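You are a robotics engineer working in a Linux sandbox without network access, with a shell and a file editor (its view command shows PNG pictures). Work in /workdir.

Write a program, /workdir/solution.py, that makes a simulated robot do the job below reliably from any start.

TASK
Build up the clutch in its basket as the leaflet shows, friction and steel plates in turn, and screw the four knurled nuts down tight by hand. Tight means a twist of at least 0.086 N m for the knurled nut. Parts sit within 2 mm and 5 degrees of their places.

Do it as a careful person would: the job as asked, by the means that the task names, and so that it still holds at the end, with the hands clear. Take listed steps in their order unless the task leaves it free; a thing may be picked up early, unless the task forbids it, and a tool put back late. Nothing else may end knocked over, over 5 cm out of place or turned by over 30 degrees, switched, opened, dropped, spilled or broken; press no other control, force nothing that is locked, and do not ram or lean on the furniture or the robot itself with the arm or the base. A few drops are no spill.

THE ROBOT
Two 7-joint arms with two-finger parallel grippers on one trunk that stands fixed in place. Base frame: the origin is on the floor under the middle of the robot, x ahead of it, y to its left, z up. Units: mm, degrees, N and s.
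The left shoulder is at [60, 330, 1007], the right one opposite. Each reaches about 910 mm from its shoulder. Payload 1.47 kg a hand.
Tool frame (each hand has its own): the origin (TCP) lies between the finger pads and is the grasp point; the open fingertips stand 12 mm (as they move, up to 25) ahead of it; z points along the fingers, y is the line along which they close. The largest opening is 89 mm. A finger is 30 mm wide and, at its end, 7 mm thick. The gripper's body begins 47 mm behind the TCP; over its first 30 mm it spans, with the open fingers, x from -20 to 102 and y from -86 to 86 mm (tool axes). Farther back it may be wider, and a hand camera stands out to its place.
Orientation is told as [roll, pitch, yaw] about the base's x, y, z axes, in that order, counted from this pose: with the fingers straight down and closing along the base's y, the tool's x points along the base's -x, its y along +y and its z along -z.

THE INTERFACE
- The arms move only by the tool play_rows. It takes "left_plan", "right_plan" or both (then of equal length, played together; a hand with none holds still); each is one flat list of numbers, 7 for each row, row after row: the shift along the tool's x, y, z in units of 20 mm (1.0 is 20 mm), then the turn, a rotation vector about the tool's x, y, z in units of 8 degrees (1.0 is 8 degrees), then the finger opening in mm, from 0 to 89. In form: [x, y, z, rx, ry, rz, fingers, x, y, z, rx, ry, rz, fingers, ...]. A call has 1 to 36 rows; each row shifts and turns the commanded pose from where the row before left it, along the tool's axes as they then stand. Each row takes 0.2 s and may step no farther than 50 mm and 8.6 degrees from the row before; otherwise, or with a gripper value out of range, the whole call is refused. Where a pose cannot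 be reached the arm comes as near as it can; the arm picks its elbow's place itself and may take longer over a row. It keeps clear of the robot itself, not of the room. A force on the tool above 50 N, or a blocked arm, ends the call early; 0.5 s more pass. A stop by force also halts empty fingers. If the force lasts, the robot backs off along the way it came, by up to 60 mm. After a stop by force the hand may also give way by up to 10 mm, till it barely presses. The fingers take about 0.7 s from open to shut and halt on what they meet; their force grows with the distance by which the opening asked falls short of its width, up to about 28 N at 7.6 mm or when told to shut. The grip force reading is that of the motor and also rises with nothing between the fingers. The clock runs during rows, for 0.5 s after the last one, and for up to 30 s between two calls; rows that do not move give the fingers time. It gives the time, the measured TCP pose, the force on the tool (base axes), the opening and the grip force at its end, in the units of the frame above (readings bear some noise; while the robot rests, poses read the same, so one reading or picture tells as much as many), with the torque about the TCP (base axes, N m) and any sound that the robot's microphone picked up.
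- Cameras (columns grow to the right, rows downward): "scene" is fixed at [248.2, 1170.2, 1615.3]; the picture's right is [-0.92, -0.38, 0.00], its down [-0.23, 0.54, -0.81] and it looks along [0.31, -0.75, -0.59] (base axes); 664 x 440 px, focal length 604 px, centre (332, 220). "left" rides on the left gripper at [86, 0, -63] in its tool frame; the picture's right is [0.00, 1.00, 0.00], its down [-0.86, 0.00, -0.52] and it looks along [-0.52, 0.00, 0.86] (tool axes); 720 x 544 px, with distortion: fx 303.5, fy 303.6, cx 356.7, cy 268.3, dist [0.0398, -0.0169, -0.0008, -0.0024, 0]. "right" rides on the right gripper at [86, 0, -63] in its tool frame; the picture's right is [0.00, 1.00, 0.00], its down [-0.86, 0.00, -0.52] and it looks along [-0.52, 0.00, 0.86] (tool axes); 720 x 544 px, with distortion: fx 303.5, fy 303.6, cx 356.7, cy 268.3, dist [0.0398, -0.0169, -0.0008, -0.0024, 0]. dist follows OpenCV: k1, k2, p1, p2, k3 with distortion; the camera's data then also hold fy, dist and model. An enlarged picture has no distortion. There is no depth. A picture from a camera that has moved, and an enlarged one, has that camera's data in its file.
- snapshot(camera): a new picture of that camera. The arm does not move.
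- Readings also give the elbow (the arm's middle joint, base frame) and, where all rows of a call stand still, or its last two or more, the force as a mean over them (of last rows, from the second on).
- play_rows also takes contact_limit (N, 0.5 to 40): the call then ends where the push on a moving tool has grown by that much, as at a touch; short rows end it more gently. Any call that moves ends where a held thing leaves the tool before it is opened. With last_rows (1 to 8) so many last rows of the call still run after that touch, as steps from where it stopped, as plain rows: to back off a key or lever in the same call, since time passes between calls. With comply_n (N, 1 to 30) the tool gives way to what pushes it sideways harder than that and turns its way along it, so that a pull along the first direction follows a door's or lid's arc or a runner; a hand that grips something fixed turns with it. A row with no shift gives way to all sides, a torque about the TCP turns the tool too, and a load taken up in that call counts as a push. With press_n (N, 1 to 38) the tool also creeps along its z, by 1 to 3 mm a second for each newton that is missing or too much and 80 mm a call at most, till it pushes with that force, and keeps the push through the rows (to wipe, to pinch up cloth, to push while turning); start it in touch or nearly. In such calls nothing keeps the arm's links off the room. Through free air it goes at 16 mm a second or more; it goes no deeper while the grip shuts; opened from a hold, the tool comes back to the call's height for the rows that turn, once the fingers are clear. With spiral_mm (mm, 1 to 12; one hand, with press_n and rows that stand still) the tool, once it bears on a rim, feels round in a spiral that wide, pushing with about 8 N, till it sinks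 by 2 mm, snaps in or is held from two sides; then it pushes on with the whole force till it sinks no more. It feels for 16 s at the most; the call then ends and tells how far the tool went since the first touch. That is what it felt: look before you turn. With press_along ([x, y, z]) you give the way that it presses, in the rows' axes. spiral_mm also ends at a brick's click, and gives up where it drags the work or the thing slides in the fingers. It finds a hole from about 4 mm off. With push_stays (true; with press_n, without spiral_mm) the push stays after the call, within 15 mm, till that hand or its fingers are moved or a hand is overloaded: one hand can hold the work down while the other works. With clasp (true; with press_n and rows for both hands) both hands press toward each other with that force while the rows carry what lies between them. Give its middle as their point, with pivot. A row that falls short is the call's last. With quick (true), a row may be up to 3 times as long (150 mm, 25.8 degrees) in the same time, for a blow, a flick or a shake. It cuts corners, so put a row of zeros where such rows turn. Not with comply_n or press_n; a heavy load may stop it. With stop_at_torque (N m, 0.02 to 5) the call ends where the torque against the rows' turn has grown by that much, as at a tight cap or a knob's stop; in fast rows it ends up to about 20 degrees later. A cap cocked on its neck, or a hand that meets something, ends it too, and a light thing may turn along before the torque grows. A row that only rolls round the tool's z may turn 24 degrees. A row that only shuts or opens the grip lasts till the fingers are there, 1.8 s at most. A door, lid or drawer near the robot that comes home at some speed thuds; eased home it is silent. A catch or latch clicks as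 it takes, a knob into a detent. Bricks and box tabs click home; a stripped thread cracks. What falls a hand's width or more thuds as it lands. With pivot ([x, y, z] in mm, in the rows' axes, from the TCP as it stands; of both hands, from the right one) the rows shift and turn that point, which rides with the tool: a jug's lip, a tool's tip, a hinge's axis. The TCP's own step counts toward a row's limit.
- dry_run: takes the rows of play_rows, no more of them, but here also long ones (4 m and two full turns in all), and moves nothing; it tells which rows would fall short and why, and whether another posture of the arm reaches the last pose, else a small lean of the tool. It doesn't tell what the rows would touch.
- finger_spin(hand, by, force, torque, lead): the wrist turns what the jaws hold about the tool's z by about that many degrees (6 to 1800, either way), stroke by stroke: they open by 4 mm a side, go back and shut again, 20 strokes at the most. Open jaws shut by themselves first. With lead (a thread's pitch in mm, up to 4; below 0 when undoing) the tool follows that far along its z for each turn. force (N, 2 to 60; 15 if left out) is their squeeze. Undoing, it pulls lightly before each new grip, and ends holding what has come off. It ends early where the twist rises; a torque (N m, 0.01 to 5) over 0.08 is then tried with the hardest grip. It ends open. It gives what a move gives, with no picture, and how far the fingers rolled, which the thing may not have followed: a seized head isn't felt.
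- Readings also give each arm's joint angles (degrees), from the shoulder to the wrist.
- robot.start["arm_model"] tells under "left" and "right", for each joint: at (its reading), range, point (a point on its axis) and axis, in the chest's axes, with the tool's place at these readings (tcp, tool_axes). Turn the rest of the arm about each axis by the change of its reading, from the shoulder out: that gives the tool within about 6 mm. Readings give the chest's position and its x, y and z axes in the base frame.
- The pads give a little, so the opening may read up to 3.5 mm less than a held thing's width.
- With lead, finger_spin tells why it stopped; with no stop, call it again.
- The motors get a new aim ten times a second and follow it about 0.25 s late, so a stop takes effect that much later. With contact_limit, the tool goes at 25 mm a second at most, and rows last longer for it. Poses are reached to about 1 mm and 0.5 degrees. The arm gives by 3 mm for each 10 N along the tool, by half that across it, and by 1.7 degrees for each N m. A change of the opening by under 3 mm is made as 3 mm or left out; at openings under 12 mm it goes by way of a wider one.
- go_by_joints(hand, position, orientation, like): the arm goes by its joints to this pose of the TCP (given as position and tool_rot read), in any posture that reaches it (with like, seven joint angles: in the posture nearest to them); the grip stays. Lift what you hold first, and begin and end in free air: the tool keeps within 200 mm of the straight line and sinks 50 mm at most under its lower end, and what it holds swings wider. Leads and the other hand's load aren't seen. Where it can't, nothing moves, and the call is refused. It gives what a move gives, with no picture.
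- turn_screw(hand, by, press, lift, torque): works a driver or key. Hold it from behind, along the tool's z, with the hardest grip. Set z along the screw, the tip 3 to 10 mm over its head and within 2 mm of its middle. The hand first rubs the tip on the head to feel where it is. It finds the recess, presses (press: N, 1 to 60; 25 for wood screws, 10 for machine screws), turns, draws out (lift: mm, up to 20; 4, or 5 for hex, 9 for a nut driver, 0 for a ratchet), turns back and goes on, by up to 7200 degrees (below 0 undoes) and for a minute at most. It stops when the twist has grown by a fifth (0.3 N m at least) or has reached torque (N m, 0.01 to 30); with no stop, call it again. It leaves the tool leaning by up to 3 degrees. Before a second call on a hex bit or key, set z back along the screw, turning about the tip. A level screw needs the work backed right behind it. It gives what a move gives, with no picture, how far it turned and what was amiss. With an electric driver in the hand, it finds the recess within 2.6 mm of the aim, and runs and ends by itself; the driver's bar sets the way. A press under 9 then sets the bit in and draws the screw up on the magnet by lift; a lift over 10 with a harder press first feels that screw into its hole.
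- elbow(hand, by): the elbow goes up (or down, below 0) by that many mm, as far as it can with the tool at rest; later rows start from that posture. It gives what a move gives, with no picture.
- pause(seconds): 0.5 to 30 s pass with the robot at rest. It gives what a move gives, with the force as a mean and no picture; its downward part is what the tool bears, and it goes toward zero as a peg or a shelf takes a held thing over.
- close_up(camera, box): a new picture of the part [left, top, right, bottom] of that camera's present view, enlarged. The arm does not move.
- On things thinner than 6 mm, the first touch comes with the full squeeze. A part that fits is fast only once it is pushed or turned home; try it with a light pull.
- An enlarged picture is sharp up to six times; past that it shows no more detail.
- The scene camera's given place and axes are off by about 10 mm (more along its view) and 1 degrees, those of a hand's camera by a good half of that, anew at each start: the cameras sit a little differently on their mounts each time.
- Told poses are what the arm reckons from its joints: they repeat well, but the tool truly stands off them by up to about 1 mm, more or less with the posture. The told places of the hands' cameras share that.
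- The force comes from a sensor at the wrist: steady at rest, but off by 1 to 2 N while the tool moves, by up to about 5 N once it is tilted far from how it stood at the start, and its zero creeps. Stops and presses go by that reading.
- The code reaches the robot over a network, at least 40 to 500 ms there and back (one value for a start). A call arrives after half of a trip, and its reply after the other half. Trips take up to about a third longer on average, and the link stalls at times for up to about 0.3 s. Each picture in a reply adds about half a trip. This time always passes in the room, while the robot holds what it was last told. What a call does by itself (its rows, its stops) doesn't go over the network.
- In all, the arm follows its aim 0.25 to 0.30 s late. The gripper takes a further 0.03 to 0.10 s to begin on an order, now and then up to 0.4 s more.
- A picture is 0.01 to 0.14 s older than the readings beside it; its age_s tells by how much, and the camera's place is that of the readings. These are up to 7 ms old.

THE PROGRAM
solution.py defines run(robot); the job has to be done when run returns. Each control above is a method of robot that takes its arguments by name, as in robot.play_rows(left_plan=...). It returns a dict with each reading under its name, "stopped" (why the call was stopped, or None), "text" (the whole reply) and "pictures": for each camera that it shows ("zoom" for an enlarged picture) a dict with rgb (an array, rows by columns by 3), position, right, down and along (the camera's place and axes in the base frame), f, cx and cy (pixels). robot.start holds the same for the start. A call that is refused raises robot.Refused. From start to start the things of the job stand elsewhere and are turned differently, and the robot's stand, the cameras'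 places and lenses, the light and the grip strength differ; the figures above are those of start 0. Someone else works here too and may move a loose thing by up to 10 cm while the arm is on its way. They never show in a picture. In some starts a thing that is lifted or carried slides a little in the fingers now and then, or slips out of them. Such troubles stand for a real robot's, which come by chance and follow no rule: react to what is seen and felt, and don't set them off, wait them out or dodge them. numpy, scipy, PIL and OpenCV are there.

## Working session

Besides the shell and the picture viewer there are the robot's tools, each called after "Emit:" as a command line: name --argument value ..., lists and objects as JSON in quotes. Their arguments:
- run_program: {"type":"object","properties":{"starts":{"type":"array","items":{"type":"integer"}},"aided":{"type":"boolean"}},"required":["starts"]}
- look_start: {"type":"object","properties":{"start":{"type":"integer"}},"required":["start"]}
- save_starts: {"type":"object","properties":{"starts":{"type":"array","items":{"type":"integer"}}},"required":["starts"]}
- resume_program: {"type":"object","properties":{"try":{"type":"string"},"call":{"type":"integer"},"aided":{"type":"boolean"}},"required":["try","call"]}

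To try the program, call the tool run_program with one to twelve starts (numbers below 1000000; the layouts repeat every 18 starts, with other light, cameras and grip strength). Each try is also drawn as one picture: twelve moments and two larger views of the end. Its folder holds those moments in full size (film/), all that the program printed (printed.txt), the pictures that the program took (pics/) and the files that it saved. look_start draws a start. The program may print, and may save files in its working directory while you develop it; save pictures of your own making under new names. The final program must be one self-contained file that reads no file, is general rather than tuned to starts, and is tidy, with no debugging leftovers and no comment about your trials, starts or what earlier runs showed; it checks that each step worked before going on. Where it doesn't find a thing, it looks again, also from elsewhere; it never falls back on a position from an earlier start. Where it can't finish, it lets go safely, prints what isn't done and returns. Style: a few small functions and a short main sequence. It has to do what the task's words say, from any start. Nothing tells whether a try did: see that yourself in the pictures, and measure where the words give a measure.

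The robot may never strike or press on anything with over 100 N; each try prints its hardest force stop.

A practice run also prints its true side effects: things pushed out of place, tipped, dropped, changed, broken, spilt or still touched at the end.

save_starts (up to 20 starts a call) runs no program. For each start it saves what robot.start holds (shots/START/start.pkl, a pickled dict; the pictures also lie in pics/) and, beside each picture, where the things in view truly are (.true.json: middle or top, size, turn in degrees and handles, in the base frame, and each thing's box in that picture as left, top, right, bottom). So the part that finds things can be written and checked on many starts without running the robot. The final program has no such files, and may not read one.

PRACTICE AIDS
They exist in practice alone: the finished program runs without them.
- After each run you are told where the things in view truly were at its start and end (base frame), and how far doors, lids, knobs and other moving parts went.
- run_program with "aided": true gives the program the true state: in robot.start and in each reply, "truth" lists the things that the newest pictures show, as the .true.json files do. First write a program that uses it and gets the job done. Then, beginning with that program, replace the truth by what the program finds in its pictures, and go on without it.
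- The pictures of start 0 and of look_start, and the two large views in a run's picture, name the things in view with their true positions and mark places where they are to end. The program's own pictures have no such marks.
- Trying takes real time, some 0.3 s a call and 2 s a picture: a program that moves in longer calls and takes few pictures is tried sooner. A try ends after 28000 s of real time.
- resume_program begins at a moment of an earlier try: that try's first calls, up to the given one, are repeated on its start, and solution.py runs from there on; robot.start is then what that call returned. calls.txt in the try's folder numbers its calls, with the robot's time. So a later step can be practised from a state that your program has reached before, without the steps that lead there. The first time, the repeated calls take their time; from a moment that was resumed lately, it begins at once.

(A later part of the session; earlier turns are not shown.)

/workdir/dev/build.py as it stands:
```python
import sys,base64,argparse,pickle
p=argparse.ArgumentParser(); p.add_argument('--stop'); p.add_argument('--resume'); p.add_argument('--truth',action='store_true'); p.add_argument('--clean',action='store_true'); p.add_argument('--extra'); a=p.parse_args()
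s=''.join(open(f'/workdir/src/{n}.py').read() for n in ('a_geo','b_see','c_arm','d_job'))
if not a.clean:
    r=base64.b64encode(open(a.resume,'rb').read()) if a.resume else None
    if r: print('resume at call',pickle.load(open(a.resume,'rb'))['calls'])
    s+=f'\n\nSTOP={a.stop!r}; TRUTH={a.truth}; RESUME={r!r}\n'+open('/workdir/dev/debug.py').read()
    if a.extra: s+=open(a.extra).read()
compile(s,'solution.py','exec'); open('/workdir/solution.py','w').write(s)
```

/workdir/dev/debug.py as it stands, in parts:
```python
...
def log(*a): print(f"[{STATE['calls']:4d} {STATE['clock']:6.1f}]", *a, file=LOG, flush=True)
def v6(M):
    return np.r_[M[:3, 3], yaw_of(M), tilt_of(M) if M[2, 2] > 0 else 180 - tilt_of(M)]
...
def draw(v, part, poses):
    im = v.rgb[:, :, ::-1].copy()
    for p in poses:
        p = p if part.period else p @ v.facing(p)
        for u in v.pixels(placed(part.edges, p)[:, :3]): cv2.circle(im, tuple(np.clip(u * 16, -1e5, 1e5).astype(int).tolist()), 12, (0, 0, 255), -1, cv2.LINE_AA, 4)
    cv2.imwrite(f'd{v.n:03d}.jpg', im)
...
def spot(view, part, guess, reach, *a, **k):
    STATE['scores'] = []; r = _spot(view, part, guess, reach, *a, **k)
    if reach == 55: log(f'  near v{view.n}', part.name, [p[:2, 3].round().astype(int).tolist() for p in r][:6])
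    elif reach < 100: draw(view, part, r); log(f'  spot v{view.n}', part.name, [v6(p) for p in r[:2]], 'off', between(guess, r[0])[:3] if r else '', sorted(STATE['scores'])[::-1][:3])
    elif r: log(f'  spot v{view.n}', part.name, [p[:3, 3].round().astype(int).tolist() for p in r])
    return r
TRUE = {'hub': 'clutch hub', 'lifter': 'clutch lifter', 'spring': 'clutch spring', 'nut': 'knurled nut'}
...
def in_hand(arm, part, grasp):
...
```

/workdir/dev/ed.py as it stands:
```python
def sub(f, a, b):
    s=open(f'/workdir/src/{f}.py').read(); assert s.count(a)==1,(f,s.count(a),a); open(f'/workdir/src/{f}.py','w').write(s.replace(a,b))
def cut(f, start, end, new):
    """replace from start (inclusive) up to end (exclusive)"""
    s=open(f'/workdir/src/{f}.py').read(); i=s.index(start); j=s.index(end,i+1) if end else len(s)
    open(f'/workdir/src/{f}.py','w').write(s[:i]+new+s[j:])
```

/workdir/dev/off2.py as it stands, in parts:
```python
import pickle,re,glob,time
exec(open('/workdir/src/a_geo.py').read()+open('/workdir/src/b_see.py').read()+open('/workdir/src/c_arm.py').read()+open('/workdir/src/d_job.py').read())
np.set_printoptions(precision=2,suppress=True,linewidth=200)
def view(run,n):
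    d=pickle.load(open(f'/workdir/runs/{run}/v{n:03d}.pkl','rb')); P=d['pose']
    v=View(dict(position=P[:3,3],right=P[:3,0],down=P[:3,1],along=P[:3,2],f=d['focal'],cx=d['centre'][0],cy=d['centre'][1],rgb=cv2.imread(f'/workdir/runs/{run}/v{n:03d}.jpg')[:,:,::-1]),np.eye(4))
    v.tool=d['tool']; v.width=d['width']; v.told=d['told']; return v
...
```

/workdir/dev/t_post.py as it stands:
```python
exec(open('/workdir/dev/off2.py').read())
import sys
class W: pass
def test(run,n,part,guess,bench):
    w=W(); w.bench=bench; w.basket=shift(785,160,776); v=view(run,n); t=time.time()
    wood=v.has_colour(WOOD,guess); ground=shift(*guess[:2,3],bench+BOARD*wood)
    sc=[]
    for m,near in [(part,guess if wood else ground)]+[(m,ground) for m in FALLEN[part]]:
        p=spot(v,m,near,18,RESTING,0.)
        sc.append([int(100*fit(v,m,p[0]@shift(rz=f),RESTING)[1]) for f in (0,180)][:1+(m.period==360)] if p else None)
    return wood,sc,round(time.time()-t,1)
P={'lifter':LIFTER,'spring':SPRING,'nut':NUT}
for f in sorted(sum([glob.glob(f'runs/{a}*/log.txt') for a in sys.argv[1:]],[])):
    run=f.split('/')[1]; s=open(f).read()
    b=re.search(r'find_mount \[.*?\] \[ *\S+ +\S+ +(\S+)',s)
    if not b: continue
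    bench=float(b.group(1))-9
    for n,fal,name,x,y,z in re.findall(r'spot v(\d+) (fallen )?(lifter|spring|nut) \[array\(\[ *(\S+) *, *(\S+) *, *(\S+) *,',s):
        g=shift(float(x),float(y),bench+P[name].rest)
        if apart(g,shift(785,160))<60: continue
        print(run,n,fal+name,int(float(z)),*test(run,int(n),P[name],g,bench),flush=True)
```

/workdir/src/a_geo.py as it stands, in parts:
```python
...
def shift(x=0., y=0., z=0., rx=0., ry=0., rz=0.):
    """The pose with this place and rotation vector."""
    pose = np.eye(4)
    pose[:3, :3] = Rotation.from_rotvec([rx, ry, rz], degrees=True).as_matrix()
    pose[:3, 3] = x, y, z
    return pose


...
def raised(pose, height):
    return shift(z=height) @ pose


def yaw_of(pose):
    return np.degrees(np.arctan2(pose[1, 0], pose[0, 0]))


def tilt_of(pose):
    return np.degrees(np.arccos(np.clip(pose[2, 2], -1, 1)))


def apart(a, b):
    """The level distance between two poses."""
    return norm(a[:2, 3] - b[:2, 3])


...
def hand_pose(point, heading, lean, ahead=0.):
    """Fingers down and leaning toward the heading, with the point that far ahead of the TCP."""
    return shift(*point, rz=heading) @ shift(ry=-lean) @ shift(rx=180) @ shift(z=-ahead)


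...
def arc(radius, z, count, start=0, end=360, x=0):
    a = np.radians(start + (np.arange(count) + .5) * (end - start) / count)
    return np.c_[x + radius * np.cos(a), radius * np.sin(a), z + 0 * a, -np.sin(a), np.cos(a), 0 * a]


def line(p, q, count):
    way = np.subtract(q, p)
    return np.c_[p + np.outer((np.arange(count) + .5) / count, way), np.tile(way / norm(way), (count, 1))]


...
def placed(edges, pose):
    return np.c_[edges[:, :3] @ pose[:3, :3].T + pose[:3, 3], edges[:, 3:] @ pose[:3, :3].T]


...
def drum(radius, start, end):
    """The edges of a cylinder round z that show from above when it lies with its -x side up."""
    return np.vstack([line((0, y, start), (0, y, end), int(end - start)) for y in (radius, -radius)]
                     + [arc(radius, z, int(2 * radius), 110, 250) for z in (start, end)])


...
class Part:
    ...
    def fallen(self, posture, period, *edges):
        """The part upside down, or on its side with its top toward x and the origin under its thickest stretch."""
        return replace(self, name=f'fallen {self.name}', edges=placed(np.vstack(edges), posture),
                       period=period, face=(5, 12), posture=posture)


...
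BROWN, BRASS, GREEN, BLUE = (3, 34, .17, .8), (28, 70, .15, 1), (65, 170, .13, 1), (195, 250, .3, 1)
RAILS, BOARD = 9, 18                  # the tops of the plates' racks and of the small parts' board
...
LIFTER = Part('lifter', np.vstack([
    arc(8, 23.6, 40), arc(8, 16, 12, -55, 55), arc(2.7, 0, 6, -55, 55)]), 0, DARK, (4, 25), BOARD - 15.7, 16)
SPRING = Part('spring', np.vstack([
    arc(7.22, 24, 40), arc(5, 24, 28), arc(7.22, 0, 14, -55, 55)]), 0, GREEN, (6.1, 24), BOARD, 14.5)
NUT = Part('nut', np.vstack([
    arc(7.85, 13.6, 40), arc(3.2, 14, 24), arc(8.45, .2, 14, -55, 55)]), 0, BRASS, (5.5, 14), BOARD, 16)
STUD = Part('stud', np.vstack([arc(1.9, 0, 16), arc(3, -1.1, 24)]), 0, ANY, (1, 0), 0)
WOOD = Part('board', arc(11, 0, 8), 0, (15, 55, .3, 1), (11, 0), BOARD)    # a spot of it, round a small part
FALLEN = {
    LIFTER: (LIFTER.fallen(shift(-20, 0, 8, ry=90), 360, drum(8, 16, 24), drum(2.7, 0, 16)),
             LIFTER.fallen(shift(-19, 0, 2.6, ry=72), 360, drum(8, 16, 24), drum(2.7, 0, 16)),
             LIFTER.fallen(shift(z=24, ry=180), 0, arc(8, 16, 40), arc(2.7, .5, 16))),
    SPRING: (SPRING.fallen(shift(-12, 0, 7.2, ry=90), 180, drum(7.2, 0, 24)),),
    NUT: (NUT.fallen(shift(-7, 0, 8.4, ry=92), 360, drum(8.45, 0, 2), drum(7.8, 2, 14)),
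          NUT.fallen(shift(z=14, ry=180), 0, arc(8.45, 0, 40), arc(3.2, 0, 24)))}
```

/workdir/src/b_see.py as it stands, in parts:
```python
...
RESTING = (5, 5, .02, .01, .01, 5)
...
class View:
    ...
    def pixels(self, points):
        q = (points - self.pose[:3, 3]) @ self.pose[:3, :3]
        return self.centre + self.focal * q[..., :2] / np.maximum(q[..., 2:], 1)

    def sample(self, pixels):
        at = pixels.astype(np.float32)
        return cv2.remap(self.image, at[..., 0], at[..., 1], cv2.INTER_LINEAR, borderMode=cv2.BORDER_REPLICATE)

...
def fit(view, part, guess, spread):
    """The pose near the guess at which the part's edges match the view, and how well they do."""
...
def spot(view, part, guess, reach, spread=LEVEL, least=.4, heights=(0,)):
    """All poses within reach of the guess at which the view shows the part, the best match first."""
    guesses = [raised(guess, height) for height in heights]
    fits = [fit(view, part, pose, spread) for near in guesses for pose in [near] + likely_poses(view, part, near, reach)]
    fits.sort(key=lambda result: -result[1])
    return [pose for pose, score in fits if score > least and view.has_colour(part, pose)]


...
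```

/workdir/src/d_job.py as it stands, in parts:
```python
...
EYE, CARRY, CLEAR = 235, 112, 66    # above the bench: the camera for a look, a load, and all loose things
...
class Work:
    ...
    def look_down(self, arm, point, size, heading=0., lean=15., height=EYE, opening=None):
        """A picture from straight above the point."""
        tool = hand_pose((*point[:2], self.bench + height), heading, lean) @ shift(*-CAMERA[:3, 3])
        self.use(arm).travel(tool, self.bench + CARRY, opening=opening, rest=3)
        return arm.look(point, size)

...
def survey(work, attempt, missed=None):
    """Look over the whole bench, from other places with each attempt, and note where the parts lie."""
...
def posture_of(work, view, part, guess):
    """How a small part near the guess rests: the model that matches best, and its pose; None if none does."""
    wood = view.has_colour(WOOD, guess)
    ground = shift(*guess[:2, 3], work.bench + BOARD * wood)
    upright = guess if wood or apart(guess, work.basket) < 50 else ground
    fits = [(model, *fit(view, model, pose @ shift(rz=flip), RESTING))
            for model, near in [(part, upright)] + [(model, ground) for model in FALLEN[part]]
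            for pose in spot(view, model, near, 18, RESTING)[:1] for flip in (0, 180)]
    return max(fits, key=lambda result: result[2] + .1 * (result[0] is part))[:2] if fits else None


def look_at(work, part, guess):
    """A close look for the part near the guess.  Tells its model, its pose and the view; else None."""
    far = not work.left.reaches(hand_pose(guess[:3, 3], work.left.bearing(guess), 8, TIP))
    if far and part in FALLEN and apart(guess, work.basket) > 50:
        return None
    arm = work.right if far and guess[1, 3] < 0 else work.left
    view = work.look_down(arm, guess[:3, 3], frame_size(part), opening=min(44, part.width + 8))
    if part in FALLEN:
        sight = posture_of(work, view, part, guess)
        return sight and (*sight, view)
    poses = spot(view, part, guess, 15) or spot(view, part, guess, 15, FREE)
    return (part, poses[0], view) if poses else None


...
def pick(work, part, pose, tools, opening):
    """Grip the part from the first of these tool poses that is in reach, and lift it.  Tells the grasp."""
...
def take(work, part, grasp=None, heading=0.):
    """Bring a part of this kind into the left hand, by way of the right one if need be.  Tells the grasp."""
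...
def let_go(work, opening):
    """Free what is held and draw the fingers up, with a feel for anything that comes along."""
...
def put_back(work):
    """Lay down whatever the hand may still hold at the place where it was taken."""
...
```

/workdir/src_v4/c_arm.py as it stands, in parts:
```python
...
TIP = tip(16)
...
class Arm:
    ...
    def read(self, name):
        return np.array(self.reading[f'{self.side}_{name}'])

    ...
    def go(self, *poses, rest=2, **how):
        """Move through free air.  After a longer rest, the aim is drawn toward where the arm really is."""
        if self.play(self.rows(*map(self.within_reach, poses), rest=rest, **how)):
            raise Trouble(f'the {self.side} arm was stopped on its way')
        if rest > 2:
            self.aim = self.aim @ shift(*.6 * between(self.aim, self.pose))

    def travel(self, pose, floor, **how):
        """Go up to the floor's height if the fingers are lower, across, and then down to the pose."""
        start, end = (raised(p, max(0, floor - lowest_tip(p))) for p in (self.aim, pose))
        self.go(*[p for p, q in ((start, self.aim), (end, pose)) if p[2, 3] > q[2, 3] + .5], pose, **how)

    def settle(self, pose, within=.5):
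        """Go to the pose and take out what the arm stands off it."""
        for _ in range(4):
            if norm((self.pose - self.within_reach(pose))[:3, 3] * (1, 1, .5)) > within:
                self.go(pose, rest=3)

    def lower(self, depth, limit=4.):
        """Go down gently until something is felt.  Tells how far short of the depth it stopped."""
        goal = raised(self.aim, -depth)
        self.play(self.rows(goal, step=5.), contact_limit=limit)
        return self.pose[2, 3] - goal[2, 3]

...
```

```bash
cd /workdir; python3 - <<'E'
exec(open('/workdir/dev/ed.py').read())
sub('a_geo','''    arc(7.85, 13.6, 40), arc(3.2, 14, 24), arc(8.45, .2, 14, -55, 55)]), 0, BRASS, (5.5, 14), BOARD, 16)''',
'''    arc(7.35, 14, 30), arc(7.9, 13.4, 30), arc(3.6, 14, 24), arc(8.45, .2, 14, -55, 55)]),
    0, BRASS, (5.5, 14), BOARD, 16)''')
s=open('src/a_geo.py').read(); s=s[:s.index('FALLEN = {')]+'''FALLEN = {
    LIFTER: (LIFTER.fallen(shift(-20, 0, 8, ry=90), 360, drum(8, 16, 25), drum(3, 0, 16)),
             LIFTER.fallen(shift(-19, 0, 2.7, ry=72), 360, drum(8, 16, 25), drum(3, 0, 16)),
             LIFTER.fallen(shift(z=25, ry=180), 0, arc(8, 16, 40), arc(3, .6, 40))),
    SPRING: (SPRING.fallen(shift(-12, 0, 7.2, ry=90), 180, drum(7.1, 0, 24)),),
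    NUT: (NUT.fallen(shift(-7, 0, 8.3, ry=92), 360, drum(8.45, 0, 2), drum(8, 2, 13.8),
                     *[line((x, y, 3), (x, y, 13), 10) for x, y in arc(7.7, 0, 5, 137, 223)[:, :2]]),
          NUT.fallen(shift(z=14, ry=180), 0, arc(8.2, 0, 40), arc(4.1, 0, 24)))}
'''
open('src/a_geo.py','w').write(s)
cut('d_job','    fits = [(model, *fit(view, model, pose @ shift(rz=flip)','def look_at','''    best, sight = .5, None
    for model, near in [(part, upright)] + [(model, ground) for model in FALLEN[part]]:
        for start, flip in product(spot(view, model, near, 18, RESTING)[:1], (0, 180)):
            pose, score = fit(view, model, start @ shift(rz=flip), RESTING)
            score += .1 * (model is part or part is SPRING)    # a spring's coils break its outline
            if score > best:
                best, sight = score, (model, pose)
    return sight


''')
E
python3 dev/t_post.py 032_start0 031_start3[0-4] 029_start1[2-5] | awk '{$1=substr($1,5); print}' | head -90
```

```text
start13 63 lifter 742 True [[87], [10, 7], [7, 11], [31]] 1.4
start13 75 spring 758 True [[64], [19]] 0.4
start13 80 spring 758 True [[68], [20]] 0.4
start13 86 spring 758 True [[69], [14]] 0.4
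start13 92 spring 758 True [[70], [17]] 0.4
start13 101 spring 758 True [[71], [14]] 0.4
start13 106 nut 758 True [[83], [33, 11], [37]] 0.9
start14 60 lifter 742 True [[82], [7, 10], [12, 7], [31]] 1.3
start14 72 spring 758 True [[75], [21]] 0.4
start14 77 spring 758 True [[67], [20]] 0.4
start14 82 spring 758 True [[75], [7]] 0.4
start14 87 spring 758 True [[76], [20]] 0.4
start14 93 nut 758 True [[82], [14, 15], [39]] 0.9
start14 97 nut 758 True [[82], [15, 14], [40]] 0.8
start14 101 nut 758 True [[87], [31, 14], [37]] 0.9
start14 109 nut 758 True [[85], [33, 10], [37]] 0.9
start15 59 lifter 741 True [[87], [14, 9], [9, 12], [49]] 1.4
start15 71 spring 757 True [[68], [20]] 0.4
start15 76 spring 757 True [[64], [22]] 0.4
start15 81 spring 757 True [[64], [12]] 0.4
start15 86 spring 757 True [[74], [13]] 0.4
start15 91 nut 757 True [[77], [32, 11], [39]] 0.9
start15 95 nut 757 True [[72], [16, 17], [40]] 0.9
start15 99 nut 757 True [[82], [17, 15], [51]] 0.9
start15 103 nut 757 True [[72], [18, 16], [37]] 0.9
start30 59 lifter 741 True [[68], [10, 7], [13, 10], [36]] 1.4
start30 71 spring 757 True [[66], [12]] 0.4
start30 75 spring 757 True [[68], [15]] 0.4
start30 80 spring 757 True [[74], [9]] 0.4
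start30 85 spring 757 True [[74], [14]] 0.4
start30 90 spring 757 True [[67], [7]] 0.4
start31 64 lifter 742 True [[68], [14, 9], [11, 12], [50]] 1.3
start31 77 spring 757 True [[71], [21]] 0.4
start31 82 spring 757 True [[65], [18]] 0.4
start31 87 spring 757 True [[59], [13]] 0.4
start31 92 spring 757 True [[64], [14]] 0.4
start31 97 spring 757 True [[69], [18]] 0.4
start31 102 spring 757 True [[70], [23]] 0.4
start31 106 spring 757 True [[62], [50]] 0.4
start33 59 lifter 742 True [[70], [10, 8], [10, 7], [32]] 1.3
start33 71 spring 757 True [[71], [13]] 0.4
start33 76 spring 757 True [[68], [22]] 0.4
start33 82 spring 757 True [[77], [25]] 0.4
start33 87 spring 757 True [[68], [7]] 0.4
start34 63 lifter 742 True [[89], [12, 11], [14, 16], [50]] 1.3
start34 76 spring 758 True [[75], [11]] 0.4
start34 81 spring 758 True [[74], [10]] 0.4
start34 86 spring 758 True [[79], [31]] 0.4
start34 91 spring 758 True [[74], [10]] 0.4
start0 25 lifter 741 True [[89], [10, 8], [16, 10], [28]] 1.4
start0 31 fallen lifter 739 False [[14], [45, 18], [59, 21], [18]] 1.4
start0 42 fallen lifter 739 False [[15], [43, 19], [57, 23], [20]] 1.4
start0 52 spring 757 True [[74], [8]] 0.4
start0 58 fallen spring 739 False [[23], [59]] 0.4
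start0 60 fallen spring 739 False [[27], [66]] 0.4
start0 61 spring 739 False [[67], [14]] 0.4
start0 62 spring 739 False [[70], [12]] 0.4
start0 67 nut 757 True [[82], [26, 10], [40]] 0.8
start0 74 fallen nut 757 False [[31], [30, 13], [100]] 0.9
start0 79 fallen nut 739 False [[13], [33, 18], [14]] 0.9
```

```bash
cd /workdir; cat > dev/x5.py <<'E'
# test: topple parts, then let the program turn them up
_steps5 = steps
def truths(work, part):
    t = STATE['robot'].snapshot(camera='left').get('truth', [])
    return [(x['centre'], x['yaw'], x['tilt']) for x in t if x['name'] == TRUE[part.name] and (x['centre'][1] > 150 or x['tilt'] > 3 or part is LIFTER)]
GR = {LIFTER: 21, SPRING: 15, NUT: 7}
def lay(work, x, y, z, heading):
    arm = work.left
    arm.go(hand_pose((x, y, work.bench + CARRY), heading, 0, TIP), rest=0)
    arm.travel(raised(hand_pose((x, y, work.bench + z), heading, 68, TIP), 40), work.bench + CARRY, rest=3); arm.lower(40, 2)
    let_go(work, 24)
def topple(work, part, x, y, heading, over):
    arm = work.left
    take(work, part, hand_pose((0, 0, GR[part]), 0, 0, TIP) @ shift(-5), 0)
    lay(work, x, y, 11, 0 if over else heading)
    if over:
        s = look_at(work, part, shift(x, y, work.bench))
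        if s and s[0].period:
            pick(work, s[0], s[1], [s[1] @ hand_pose((-6, 0, 3.6), 180, -10, TIP)], 24)
            lay(work, x, y, 2 + (14 if part is NUT else 11), heading)
    work.look_down(arm, (x, y, work.bench), 100); log('  TOPPLED', truths(work, part))
_feed = feed
def feed(arm, depth, *a):
    _feed(arm, depth, *a)
    if depth == 50: log('   J', arm.read('joint angles'))
_posture_of = posture_of
def posture_of(work, view, part, guess):
    r = _posture_of(work, view, part, guess); log('  posture', view.n, r and (r[0].name, r[0].posture is not None and round(tilt_of(r[0].posture)), v6(r[1])))
    if r: draw(view, r[0], [r[1]])
    return r
def test(work, part, *where):
    topple(work, part, *where)
    survey(work, 0, part)
    log('  PLACES', [p[:3, 3].round().astype(int).tolist() for p in work.loose[part]])
    for k in range(3):
        try:
            g = take(work, part, hand_pose((0, 0, GR[part]), 0, 8, TIP), 0); in_hand(work.left, part, g)
            print('RESULT', part.name, 'held at try', k, truths(work, part))
            home = work.vacated[part][0] @ shift(rz=-yaw_of(g)) @ g
            work.left.travel(raised(home, 40), work.bench + CARRY, rest=3); work.left.settle(raised(home, 40)); feed(work.left, 39.9); let_go(work, 22)
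            break
        except Trouble as t: print(part.name, t); put_back(work); survey(work, 1, part)
def steps(work):
    for item in _steps5(work):
        yield item
        if item[0] == 'the hub': break
    k = int(abs(work.hub[0, 3]) * 100) % 6
    print('mode', k)
    yield 'lifter', test, (LIFTER, 600, 260, (-40, 0, 30)[k % 3], k % 2)
    yield 'spring', test, (SPRING, 640, 240, (0, 30, -40)[k % 3], 0)
    yield 'nut', test, (NUT, 610, 250, (30, -40, 0)[k % 3], 1 - k % 2)
E
sed -i "s/elif reach < 100: draw/elif reach == 18: pass\n    elif reach < 100: draw/" dev/debug.py
python3 dev/build.py --truth --extra dev/x5.py
cat > dev/t5.py <<'E'
exec(open('/workdir/dev/off2.py').read())
H=[]
for f in sorted(glob.glob('runs/02[5-9]*/log.txt')+glob.glob('runs/03[01]*/log.txt')):
    run=f.split('/')[1]; s=open(f).read()
    for n,name,x,y,z in re.findall(r'spot v(\d+) (lifter|spring|nut) \[array\(\[ *(\S+) *, *(\S+) *, *(\S+) *,',s):
        g=shift(float(x),float(y),float(z))
        if apart(g,shift(785,160))<60: continue
        v=view(run,int(n)); ring=v.pixels(placed(arc(11,0,60),g)[None,:,:3]); rgb=np.median((v.sample(ring)[0]/16)**2,axis=0); h,sa,_=cv2.cvtColor(rgb[None,None]/255,cv2.COLOR_RGB2HSV)[0,0]
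        H.append((h,sa)); 
        if not(22<h<48 and sa>.36): print(run,n,name,z,h,sa)
print(len(H),np.percentile(H,[0,2,50,98,100],axis=0).T)
E
python3 dev/t5.py
```

```text
031_start29 83 spring 756.8 37.88749 0.35844666
177 [[33.75 34.84 38.02 41.58 42.32]
 [ 0.36  0.37  0.43  0.49  0.5 ]]
```

Emit:
run_program --starts '[0,3,14,5,8,11]' --aided true

```text
start 0: the program ran to its end; ended at 1225 s after 549 calls; force stops 0; side effects: none; picture: runs/033_start0/film.png
truly, at the start (base frame, mm): clutch hub middle [611.0, 217.0, 769.0], turned -83.0 degrees; friction plate middle [602.0, 371.0, 751.0], turned -72.0 degrees; steel plate middle [618.0, -57.0, 750.0], turned -90.0 degrees; friction plate middle [612.0, 510.0, 751.0], turned -72.0 degrees; steel plate middle [602.0, -196.0, 750.0], turned -76.0 degrees; friction plate middle [745.0, 360.0, 751.0], turned -72.0 degrees; steel plate middle [761.0, -74.0, 750.0], turned -62.0 degrees; friction plate middle [756.0, 500.0, 751.0], turned -72.0 degrees; pressure plate middle [745.0, -213.0, 760.0], turned -87.0 degrees; clutch lifter middle [653.0, 83.0, 755.0], turned -88.0 degrees; clutch spring middle [654.0, 43.0, 770.0], turned -88.0 degrees; clutch spring middle [695.0, 124.0, 770.0], turned -88.0 degrees; clutch spring middle [697.0, 84.0, 770.0], turned -88.0 degrees; clutch spring middle [698.0, 44.0, 770.0], turned -88.0 degrees; knurled nut middle [607.0, 121.0, 765.0], turned -178.0 degrees; knurled nut middle [609.0, 81.0, 765.0], turned -178.0 degrees
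truly, at the end (base frame, mm): clutch hub middle [785.0, 160.0, 805.0], turned -90.0 degrees; friction plate middle [602.0, 371.0, 751.0], turned -72.0 degrees; steel plate middle [618.0, -57.0, 750.0], turned -90.0 degrees; friction plate middle [612.0, 510.0, 751.0], turned -72.0 degrees; steel plate middle [602.0, -196.0, 750.0], turned -76.0 degrees; friction plate middle [745.0, 360.0, 751.0], turned -72.0 degrees; steel plate middle [761.0, -74.0, 750.0], turned -62.0 degrees; friction plate middle [756.0, 500.0, 751.0], turned -72.0 degrees; clutch lifter middle [629.0, 201.0, 748.0], turned -20.0 degrees; clutch spring middle [653.0, 42.0, 770.0], turned 101.0 degrees; clutch spring middle [695.0, 124.0, 770.0], turned -88.0 degrees; clutch spring middle [697.0, 84.0, 770.0], turned -88.0 degrees; clutch spring middle [698.0, 44.0, 770.0], turned -88.0 degrees; knurled nut middle [605.0, 253.0, 748.0], turned -87.0 degrees; knurled nut middle [608.0, 122.0, 765.0], turned -178.0 degrees; knurled nut middle [610.0, 41.0, 765.0], turned -178.0 degrees
mode 4
lifter the fallen lifter does not lie as it was put
lifter the fallen lifter does not lie as it was put
lifter the lifter is no longer held as it was taken
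RESULT spring held at try 0 [([609.0, 217.0, 864.0], 101.0, 179)]
RESULT nut held at try 0 [([605.0, 253.0, 748.0], -87.0, 93)]

start 3: the program ran to its end; ended at 728 s after 356 calls; force stops 0; side effects: none; picture: runs/033_start3/film.png
truly, at the start (base frame, mm): clutch hub middle [604.0, 207.0, 769.0], turned -68.0 degrees; friction plate middle [612.0, 371.0, 751.0], turned -66.0 degrees; steel plate middle [656.0, -76.0, 750.0], turned -92.0 degrees; friction plate middle [609.0, 511.0, 751.0], turned -66.0 degrees; steel plate middle [634.0, -215.0, 750.0], turned -78.0 degrees; friction plate middle [756.0, 374.0, 751.0], turned -66.0 degrees; steel plate middle [798.0, -99.0, 750.0], turned -64.0 degrees; friction plate middle [753.0, 514.0, 751.0], turned -66.0 degrees; pressure plate middle [776.0, -237.0, 760.0], turned -89.0 degrees; clutch lifter middle [652.0, 65.0, 755.0], turned -87.0 degrees; clutch spring middle [654.0, 25.0, 770.0], turned -87.0 degrees; clutch spring middle [694.0, 107.0, 770.0], turned -87.0 degrees; clutch spring middle [696.0, 67.0, 770.0], turned -87.0 degrees; clutch spring middle [698.0, 27.0, 770.0], turned -87.0 degrees; knurled nut middle [606.0, 103.0, 765.0], turned -177.0 degrees; knurled nut middle [608.0, 63.0, 765.0], turned -177.0 degrees
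truly, at the end (base frame, mm): clutch hub middle [785.0, 160.0, 805.0], turned -90.0 degrees; friction plate middle [612.0, 371.0, 751.0], turned -66.0 degrees; steel plate middle [656.0, -76.0, 750.0], turned -92.0 degrees; friction plate middle [609.0, 511.0, 751.0], turned -66.0 degrees; steel plate middle [634.0, -215.0, 750.0], turned -78.0 degrees; friction plate middle [756.0, 374.0, 751.0], turned -66.0 degrees; steel plate middle [798.0, -99.0, 750.0], turned -64.0 degrees; friction plate middle [753.0, 514.0, 751.0], turned -66.0 degrees; clutch lifter middle [605.0, 265.0, 746.0], turned -92.0 degrees; clutch spring middle [654.0, 25.0, 770.0], turned -126.0 degrees; clutch spring middle [694.0, 107.0, 770.0], turned -87.0 degrees; clutch spring middle [696.0, 67.0, 770.0], turned -87.0 degrees; clutch spring middle [698.0, 27.0, 770.0], turned -87.0 degrees; knurled nut middle [621.0, 253.0, 747.0], turned -146.0 degrees; knurled nut middle [608.0, 63.0, 765.0], turned -177.0 degrees; knurled nut middle [610.0, 23.0, 765.0], turned -177.0 degrees
mode 3
RESULT lifter held at try 0 [([608.0, 260.0, 746.0], -91.0, 72)]
RESULT spring held at try 0 [([602.0, 207.0, 864.0], -126.0, 180)]
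nut the fingers met something above the nut
nut the fingers met something above the nut
nut the fingers met something above the nut

start 14: the program ran to its end; ended at 530 s after 272 calls; force stops 0; side effects: none; picture: runs/033_start14/film.png
truly, at the start (base frame, mm): clutch hub middle [631.0, 213.0, 769.0], turned -77.0 degrees; friction plate middle [624.0, 365.0, 751.0], turned -66.0 degrees; steel plate middle [602.0, -83.0, 750.0], turned -75.0 degrees; friction plate middle [620.0, 505.0, 751.0], turned -66.0 degrees; steel plate middle [621.0, -222.0, 750.0], turned -61.0 degrees; friction plate middle [768.0, 369.0, 751.0], turned -66.0 degrees; steel plate middle [744.0, -63.0, 750.0], turned -47.0 degrees; friction plate middle [764.0, 509.0, 751.0], turned -66.0 degrees; pressure plate middle [764.0, -202.0, 760.0], turned -72.0 degrees; clutch lifter middle [587.0, 78.0, 755.0], turned -88.0 degrees; clutch spring middle [589.0, 38.0, 770.0], turned -88.0 degrees; clutch spring middle [630.0, 119.0, 770.0], turned -88.0 degrees; clutch spring middle [631.0, 79.0, 770.0], turned -88.0 degrees; clutch spring middle [633.0, 39.0, 770.0], turned -88.0 degrees; knurled nut middle [542.0, 116.0, 765.0], turned -178.0 degrees; knurled nut middle [543.0, 76.0, 765.0], turned -178.0 degrees
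truly, at the end (base frame, mm): clutch hub middle [785.0, 159.0, 805.0], turned -90.0 degrees; friction plate middle [624.0, 365.0, 751.0], turned -66.0 degrees; steel plate middle [602.0, -83.0, 750.0], turned -75.0 degrees; friction plate middle [620.0, 505.0, 751.0], turned -66.0 degrees; steel plate middle [621.0, -222.0, 750.0], turned -61.0 degrees; friction plate middle [768.0, 369.0, 751.0], turned -66.0 degrees; steel plate middle [744.0, -63.0, 750.0], turned -47.0 degrees; friction plate middle [764.0, 509.0, 751.0], turned -66.0 degrees; pressure plate middle [764.0, -202.0, 760.0], turned -72.0 degrees; clutch lifter middle [587.0, 77.0, 755.0], turned 96.0 degrees; clutch spring middle [589.0, 37.0, 770.0], turned -88.0 degrees; clutch spring middle [630.0, 119.0, 770.0], turned -139.0 degrees; clutch spring middle [631.0, 79.0, 770.0], turned -88.0 degrees; clutch spring middle [632.0, 39.0, 770.0], turned -88.0 degrees; knurled nut middle [606.0, 252.0, 748.0], turned -81.0 degrees; knurled nut middle [541.0, 116.0, 765.0], turned -178.0 degrees
mode 0
RESULT lifter held at try 0 [([589.0, 37.0, 864.0], 94.0, 0)]
RESULT spring held at try 0 [([630.0, 212.0, 864.0], -138.0, 180)]
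RESULT nut held at try 0 [([606.0, 252.0, 748.0], -81.0, 93)]

start 5: the program ran to its end; ended at 158 s after 91 calls; force stops 0; side effects: none; picture: runs/033_start5/film.png
truly, at the start (base frame, mm): clutch hub middle [615.0, 223.0, 769.0], turned -70.0 degrees; friction plate middle [618.0, 362.0, 751.0], turned -68.0 degrees; steel plate middle [635.0, -87.0, 750.0], turned -83.0 degrees; friction plate middle [618.0, 502.0, 751.0], turned -68.0 degrees; steel plate middle [635.0, -227.0, 750.0], turned -69.0 degrees; friction plate middle [762.0, 362.0, 751.0], turned -68.0 degrees; steel plate middle [779.0, -87.0, 750.0], turned -55.0 degrees; friction plate middle [762.0, 502.0, 751.0], turned -68.0 degrees; pressure plate middle [779.0, -227.0, 760.0], turned -80.0 degrees; clutch lifter middle [617.0, 70.0, 755.0], turned -95.0 degrees; clutch spring middle [614.0, 30.0, 770.0], turned -95.0 degrees; clutch spring middle [665.0, 106.0, 770.0], turned -95.0 degrees; clutch spring middle [661.0, 66.0, 770.0], turned -95.0 degrees; clutch spring middle [658.0, 26.0, 770.0], turned -95.0 degrees; knurled nut middle [577.0, 114.0, 765.0], turned 175.0 degrees; knurled nut middle [574.0, 74.0, 765.0], turned 175.0 degrees
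truly, at the end (base frame, mm): clutch hub middle [785.0, 159.0, 805.0], turned -90.0 degrees; friction plate middle [618.0, 362.0, 751.0], turned -68.0 degrees; steel plate middle [635.0, -87.0, 750.0], turned -83.0 degrees; friction plate middle [618.0, 502.0, 751.0], turned -68.0 degrees; steel plate middle [635.0, -227.0, 750.0], turned -69.0 degrees; friction plate middle [762.0, 362.0, 751.0], turned -68.0 degrees; steel plate middle [779.0, -87.0, 750.0], turned -55.0 degrees; friction plate middle [762.0, 502.0, 751.0], turned -68.0 degrees; pressure plate middle [779.0, -227.0, 760.0], turned -80.0 degrees; clutch lifter middle [608.0, 263.0, 746.0], turned -62.0 degrees; clutch spring middle [613.0, 30.0, 770.0], turned -95.0 degrees; clutch spring middle [664.0, 106.0, 770.0], turned -95.0 degrees; clutch spring middle [660.0, 66.0, 770.0], turned -95.0 degrees; clutch spring middle [657.0, 26.0, 770.0], turned -95.0 degrees; knurled nut middle [576.0, 114.0, 765.0], turned 175.0 degrees; knurled nut middle [573.0, 74.0, 765.0], turned 175.0 degrees
mode 2
Not done: lifter and all after it, because the left arm was stopped on its way.

start 8: the program ran to its end; ended at 279 s after 149 calls; force stops 0; side effects: none; picture: runs/033_start8/film.png
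truly, at the start (base frame, mm): clutch hub middle [607.0, 218.0, 769.0], turned -72.0 degrees; friction plate middle [618.0, 362.0, 751.0], turned -68.0 degrees; steel plate middle [676.0, -61.0, 750.0], turned -101.0 degrees; friction plate middle [618.0, 502.0, 751.0], turned -68.0 degrees; steel plate middle [632.0, -194.0, 750.0], turned -87.0 degrees; friction plate middle [762.0, 362.0, 751.0], turned -68.0 degrees; steel plate middle [813.0, -106.0, 750.0], turned -73.0 degrees; friction plate middle [762.0, 502.0, 751.0], turned -68.0 degrees; pressure plate middle [769.0, -239.0, 760.0], turned -98.0 degrees; clutch lifter middle [620.0, 75.0, 755.0], turned -91.0 degrees; clutch spring middle [619.0, 35.0, 770.0], turned -91.0 degrees; clutch spring middle [665.0, 114.0, 770.0], turned -91.0 degrees; clutch spring middle [664.0, 74.0, 770.0], turned -91.0 degrees; clutch spring middle [663.0, 34.0, 770.0], turned -91.0 degrees; knurled nut middle [577.0, 116.0, 765.0], turned 179.0 degrees; knurled nut middle [576.0, 76.0, 765.0], turned 179.0 degrees
truly, at the end (base frame, mm): clutch hub middle [785.0, 159.0, 805.0], turned -90.0 degrees; friction plate middle [618.0, 362.0, 751.0], turned -68.0 degrees; steel plate middle [676.0, -61.0, 750.0], turned -101.0 degrees; friction plate middle [618.0, 502.0, 751.0], turned -68.0 degrees; steel plate middle [632.0, -194.0, 750.0], turned -87.0 degrees; friction plate middle [762.0, 362.0, 751.0], turned -68.0 degrees; steel plate middle [813.0, -106.0, 750.0], turned -73.0 degrees; friction plate middle [762.0, 502.0, 751.0], turned -68.0 degrees; clutch lifter middle [614.0, 215.0, 746.0], turned -113.0 degrees; clutch spring middle [619.0, 35.0, 770.0], turned -91.0 degrees; clutch spring middle [665.0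, 114.0, 770.0], turned -91.0 degrees; clutch spring middle [664.0, 74.0, 770.0], turned -91.0 degrees; clutch spring middle [663.0, 34.0, 770.0], turned -91.0 degrees; knurled nut middle [577.0, 116.0, 765.0], turned 179.0 degrees; knurled nut middle [576.0, 76.0, 765.0], turned 179.0 degrees; knurled nut middle [575.0, 36.0, 765.0], turned 179.0 degrees
mode 5
lifter the left arm was stopped on its way
Not done: lifter and all after it, because the left arm was stopped on its way.

start 11: the program ran to its end; ended at 1236 s after 519 calls; force stops 0; side effects: none; picture: runs/033_start11/film.png
truly, at the start (base frame, mm): clutch hub middle [617.0, 225.0, 769.0], turned -79.0 degrees; friction plate middle [611.0, 372.0, 751.0], turned -66.0 degrees; steel plate middle [655.0, -66.0, 750.0], turned -95.0 degrees; friction plate middle [607.0, 512.0, 751.0], turned -66.0 degrees; steel plate middle [625.0, -203.0, 750.0], turned -81.0 degrees; friction plate middle [754.0, 375.0, 751.0], turned -66.0 degrees; steel plate middle [796.0, -96.0, 750.0], turned -67.0 degrees; friction plate middle [751.0, 515.0, 751.0], turned -66.0 degrees; pressure plate middle [766.0, -233.0, 760.0], turned -92.0 degrees; clutch lifter middle [634.0, 75.0, 755.0], turned -91.0 degrees; clutch spring middle [634.0, 35.0, 770.0], turned -91.0 degrees; clutch spring middle [679.0, 114.0, 770.0], turned -91.0 degrees; clutch spring middle [678.0, 74.0, 770.0], turned -91.0 degrees; clutch spring middle [678.0, 34.0, 770.0], turned -91.0 degrees; knurled nut middle [591.0, 116.0, 765.0], turned 179.0 degrees; knurled nut middle [590.0, 76.0, 765.0], turned 179.0 degrees
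truly, at the end (base frame, mm): clutch hub middle [785.0, 160.0, 805.0], turned -90.0 degrees; friction plate middle [611.0, 372.0, 751.0], turned -66.0 degrees; steel plate middle [655.0, -66.0, 750.0], turned -95.0 degrees; friction plate middle [607.0, 512.0, 751.0], turned -66.0 degrees; steel plate middle [625.0, -203.0, 750.0], turned -81.0 degrees; friction plate middle [754.0, 375.0, 751.0], turned -66.0 degrees; steel plate middle [796.0, -96.0, 750.0], turned -67.0 degrees; friction plate middle [751.0, 515.0, 751.0], turned -66.0 degrees; pressure plate middle [766.0, -233.0, 760.0], turned -92.0 degrees; clutch lifter middle [603.0, 255.0, 748.0], turned -86.0 degrees; clutch spring middle [639.0, 240.0, 747.0], turned -129.0 degrees; clutch spring middle [679.0, 114.0, 770.0], turned -91.0 degrees; clutch spring middle [677.0, 74.0, 770.0], turned -91.0 degrees; clutch spring middle [678.0, 34.0, 770.0], turned -91.0 degrees; knurled nut middle [591.0, 116.0, 765.0], turned 179.0 degrees; knurled nut middle [590.0, 76.0, 765.0], turned 179.0 degrees
mode 5
lifter the lifter is no longer held as it was taken
lifter the lifter is no longer held as it was taken
lifter no lifter was found
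Not done: spring and all after it, because the left arm was stopped on its way.
```

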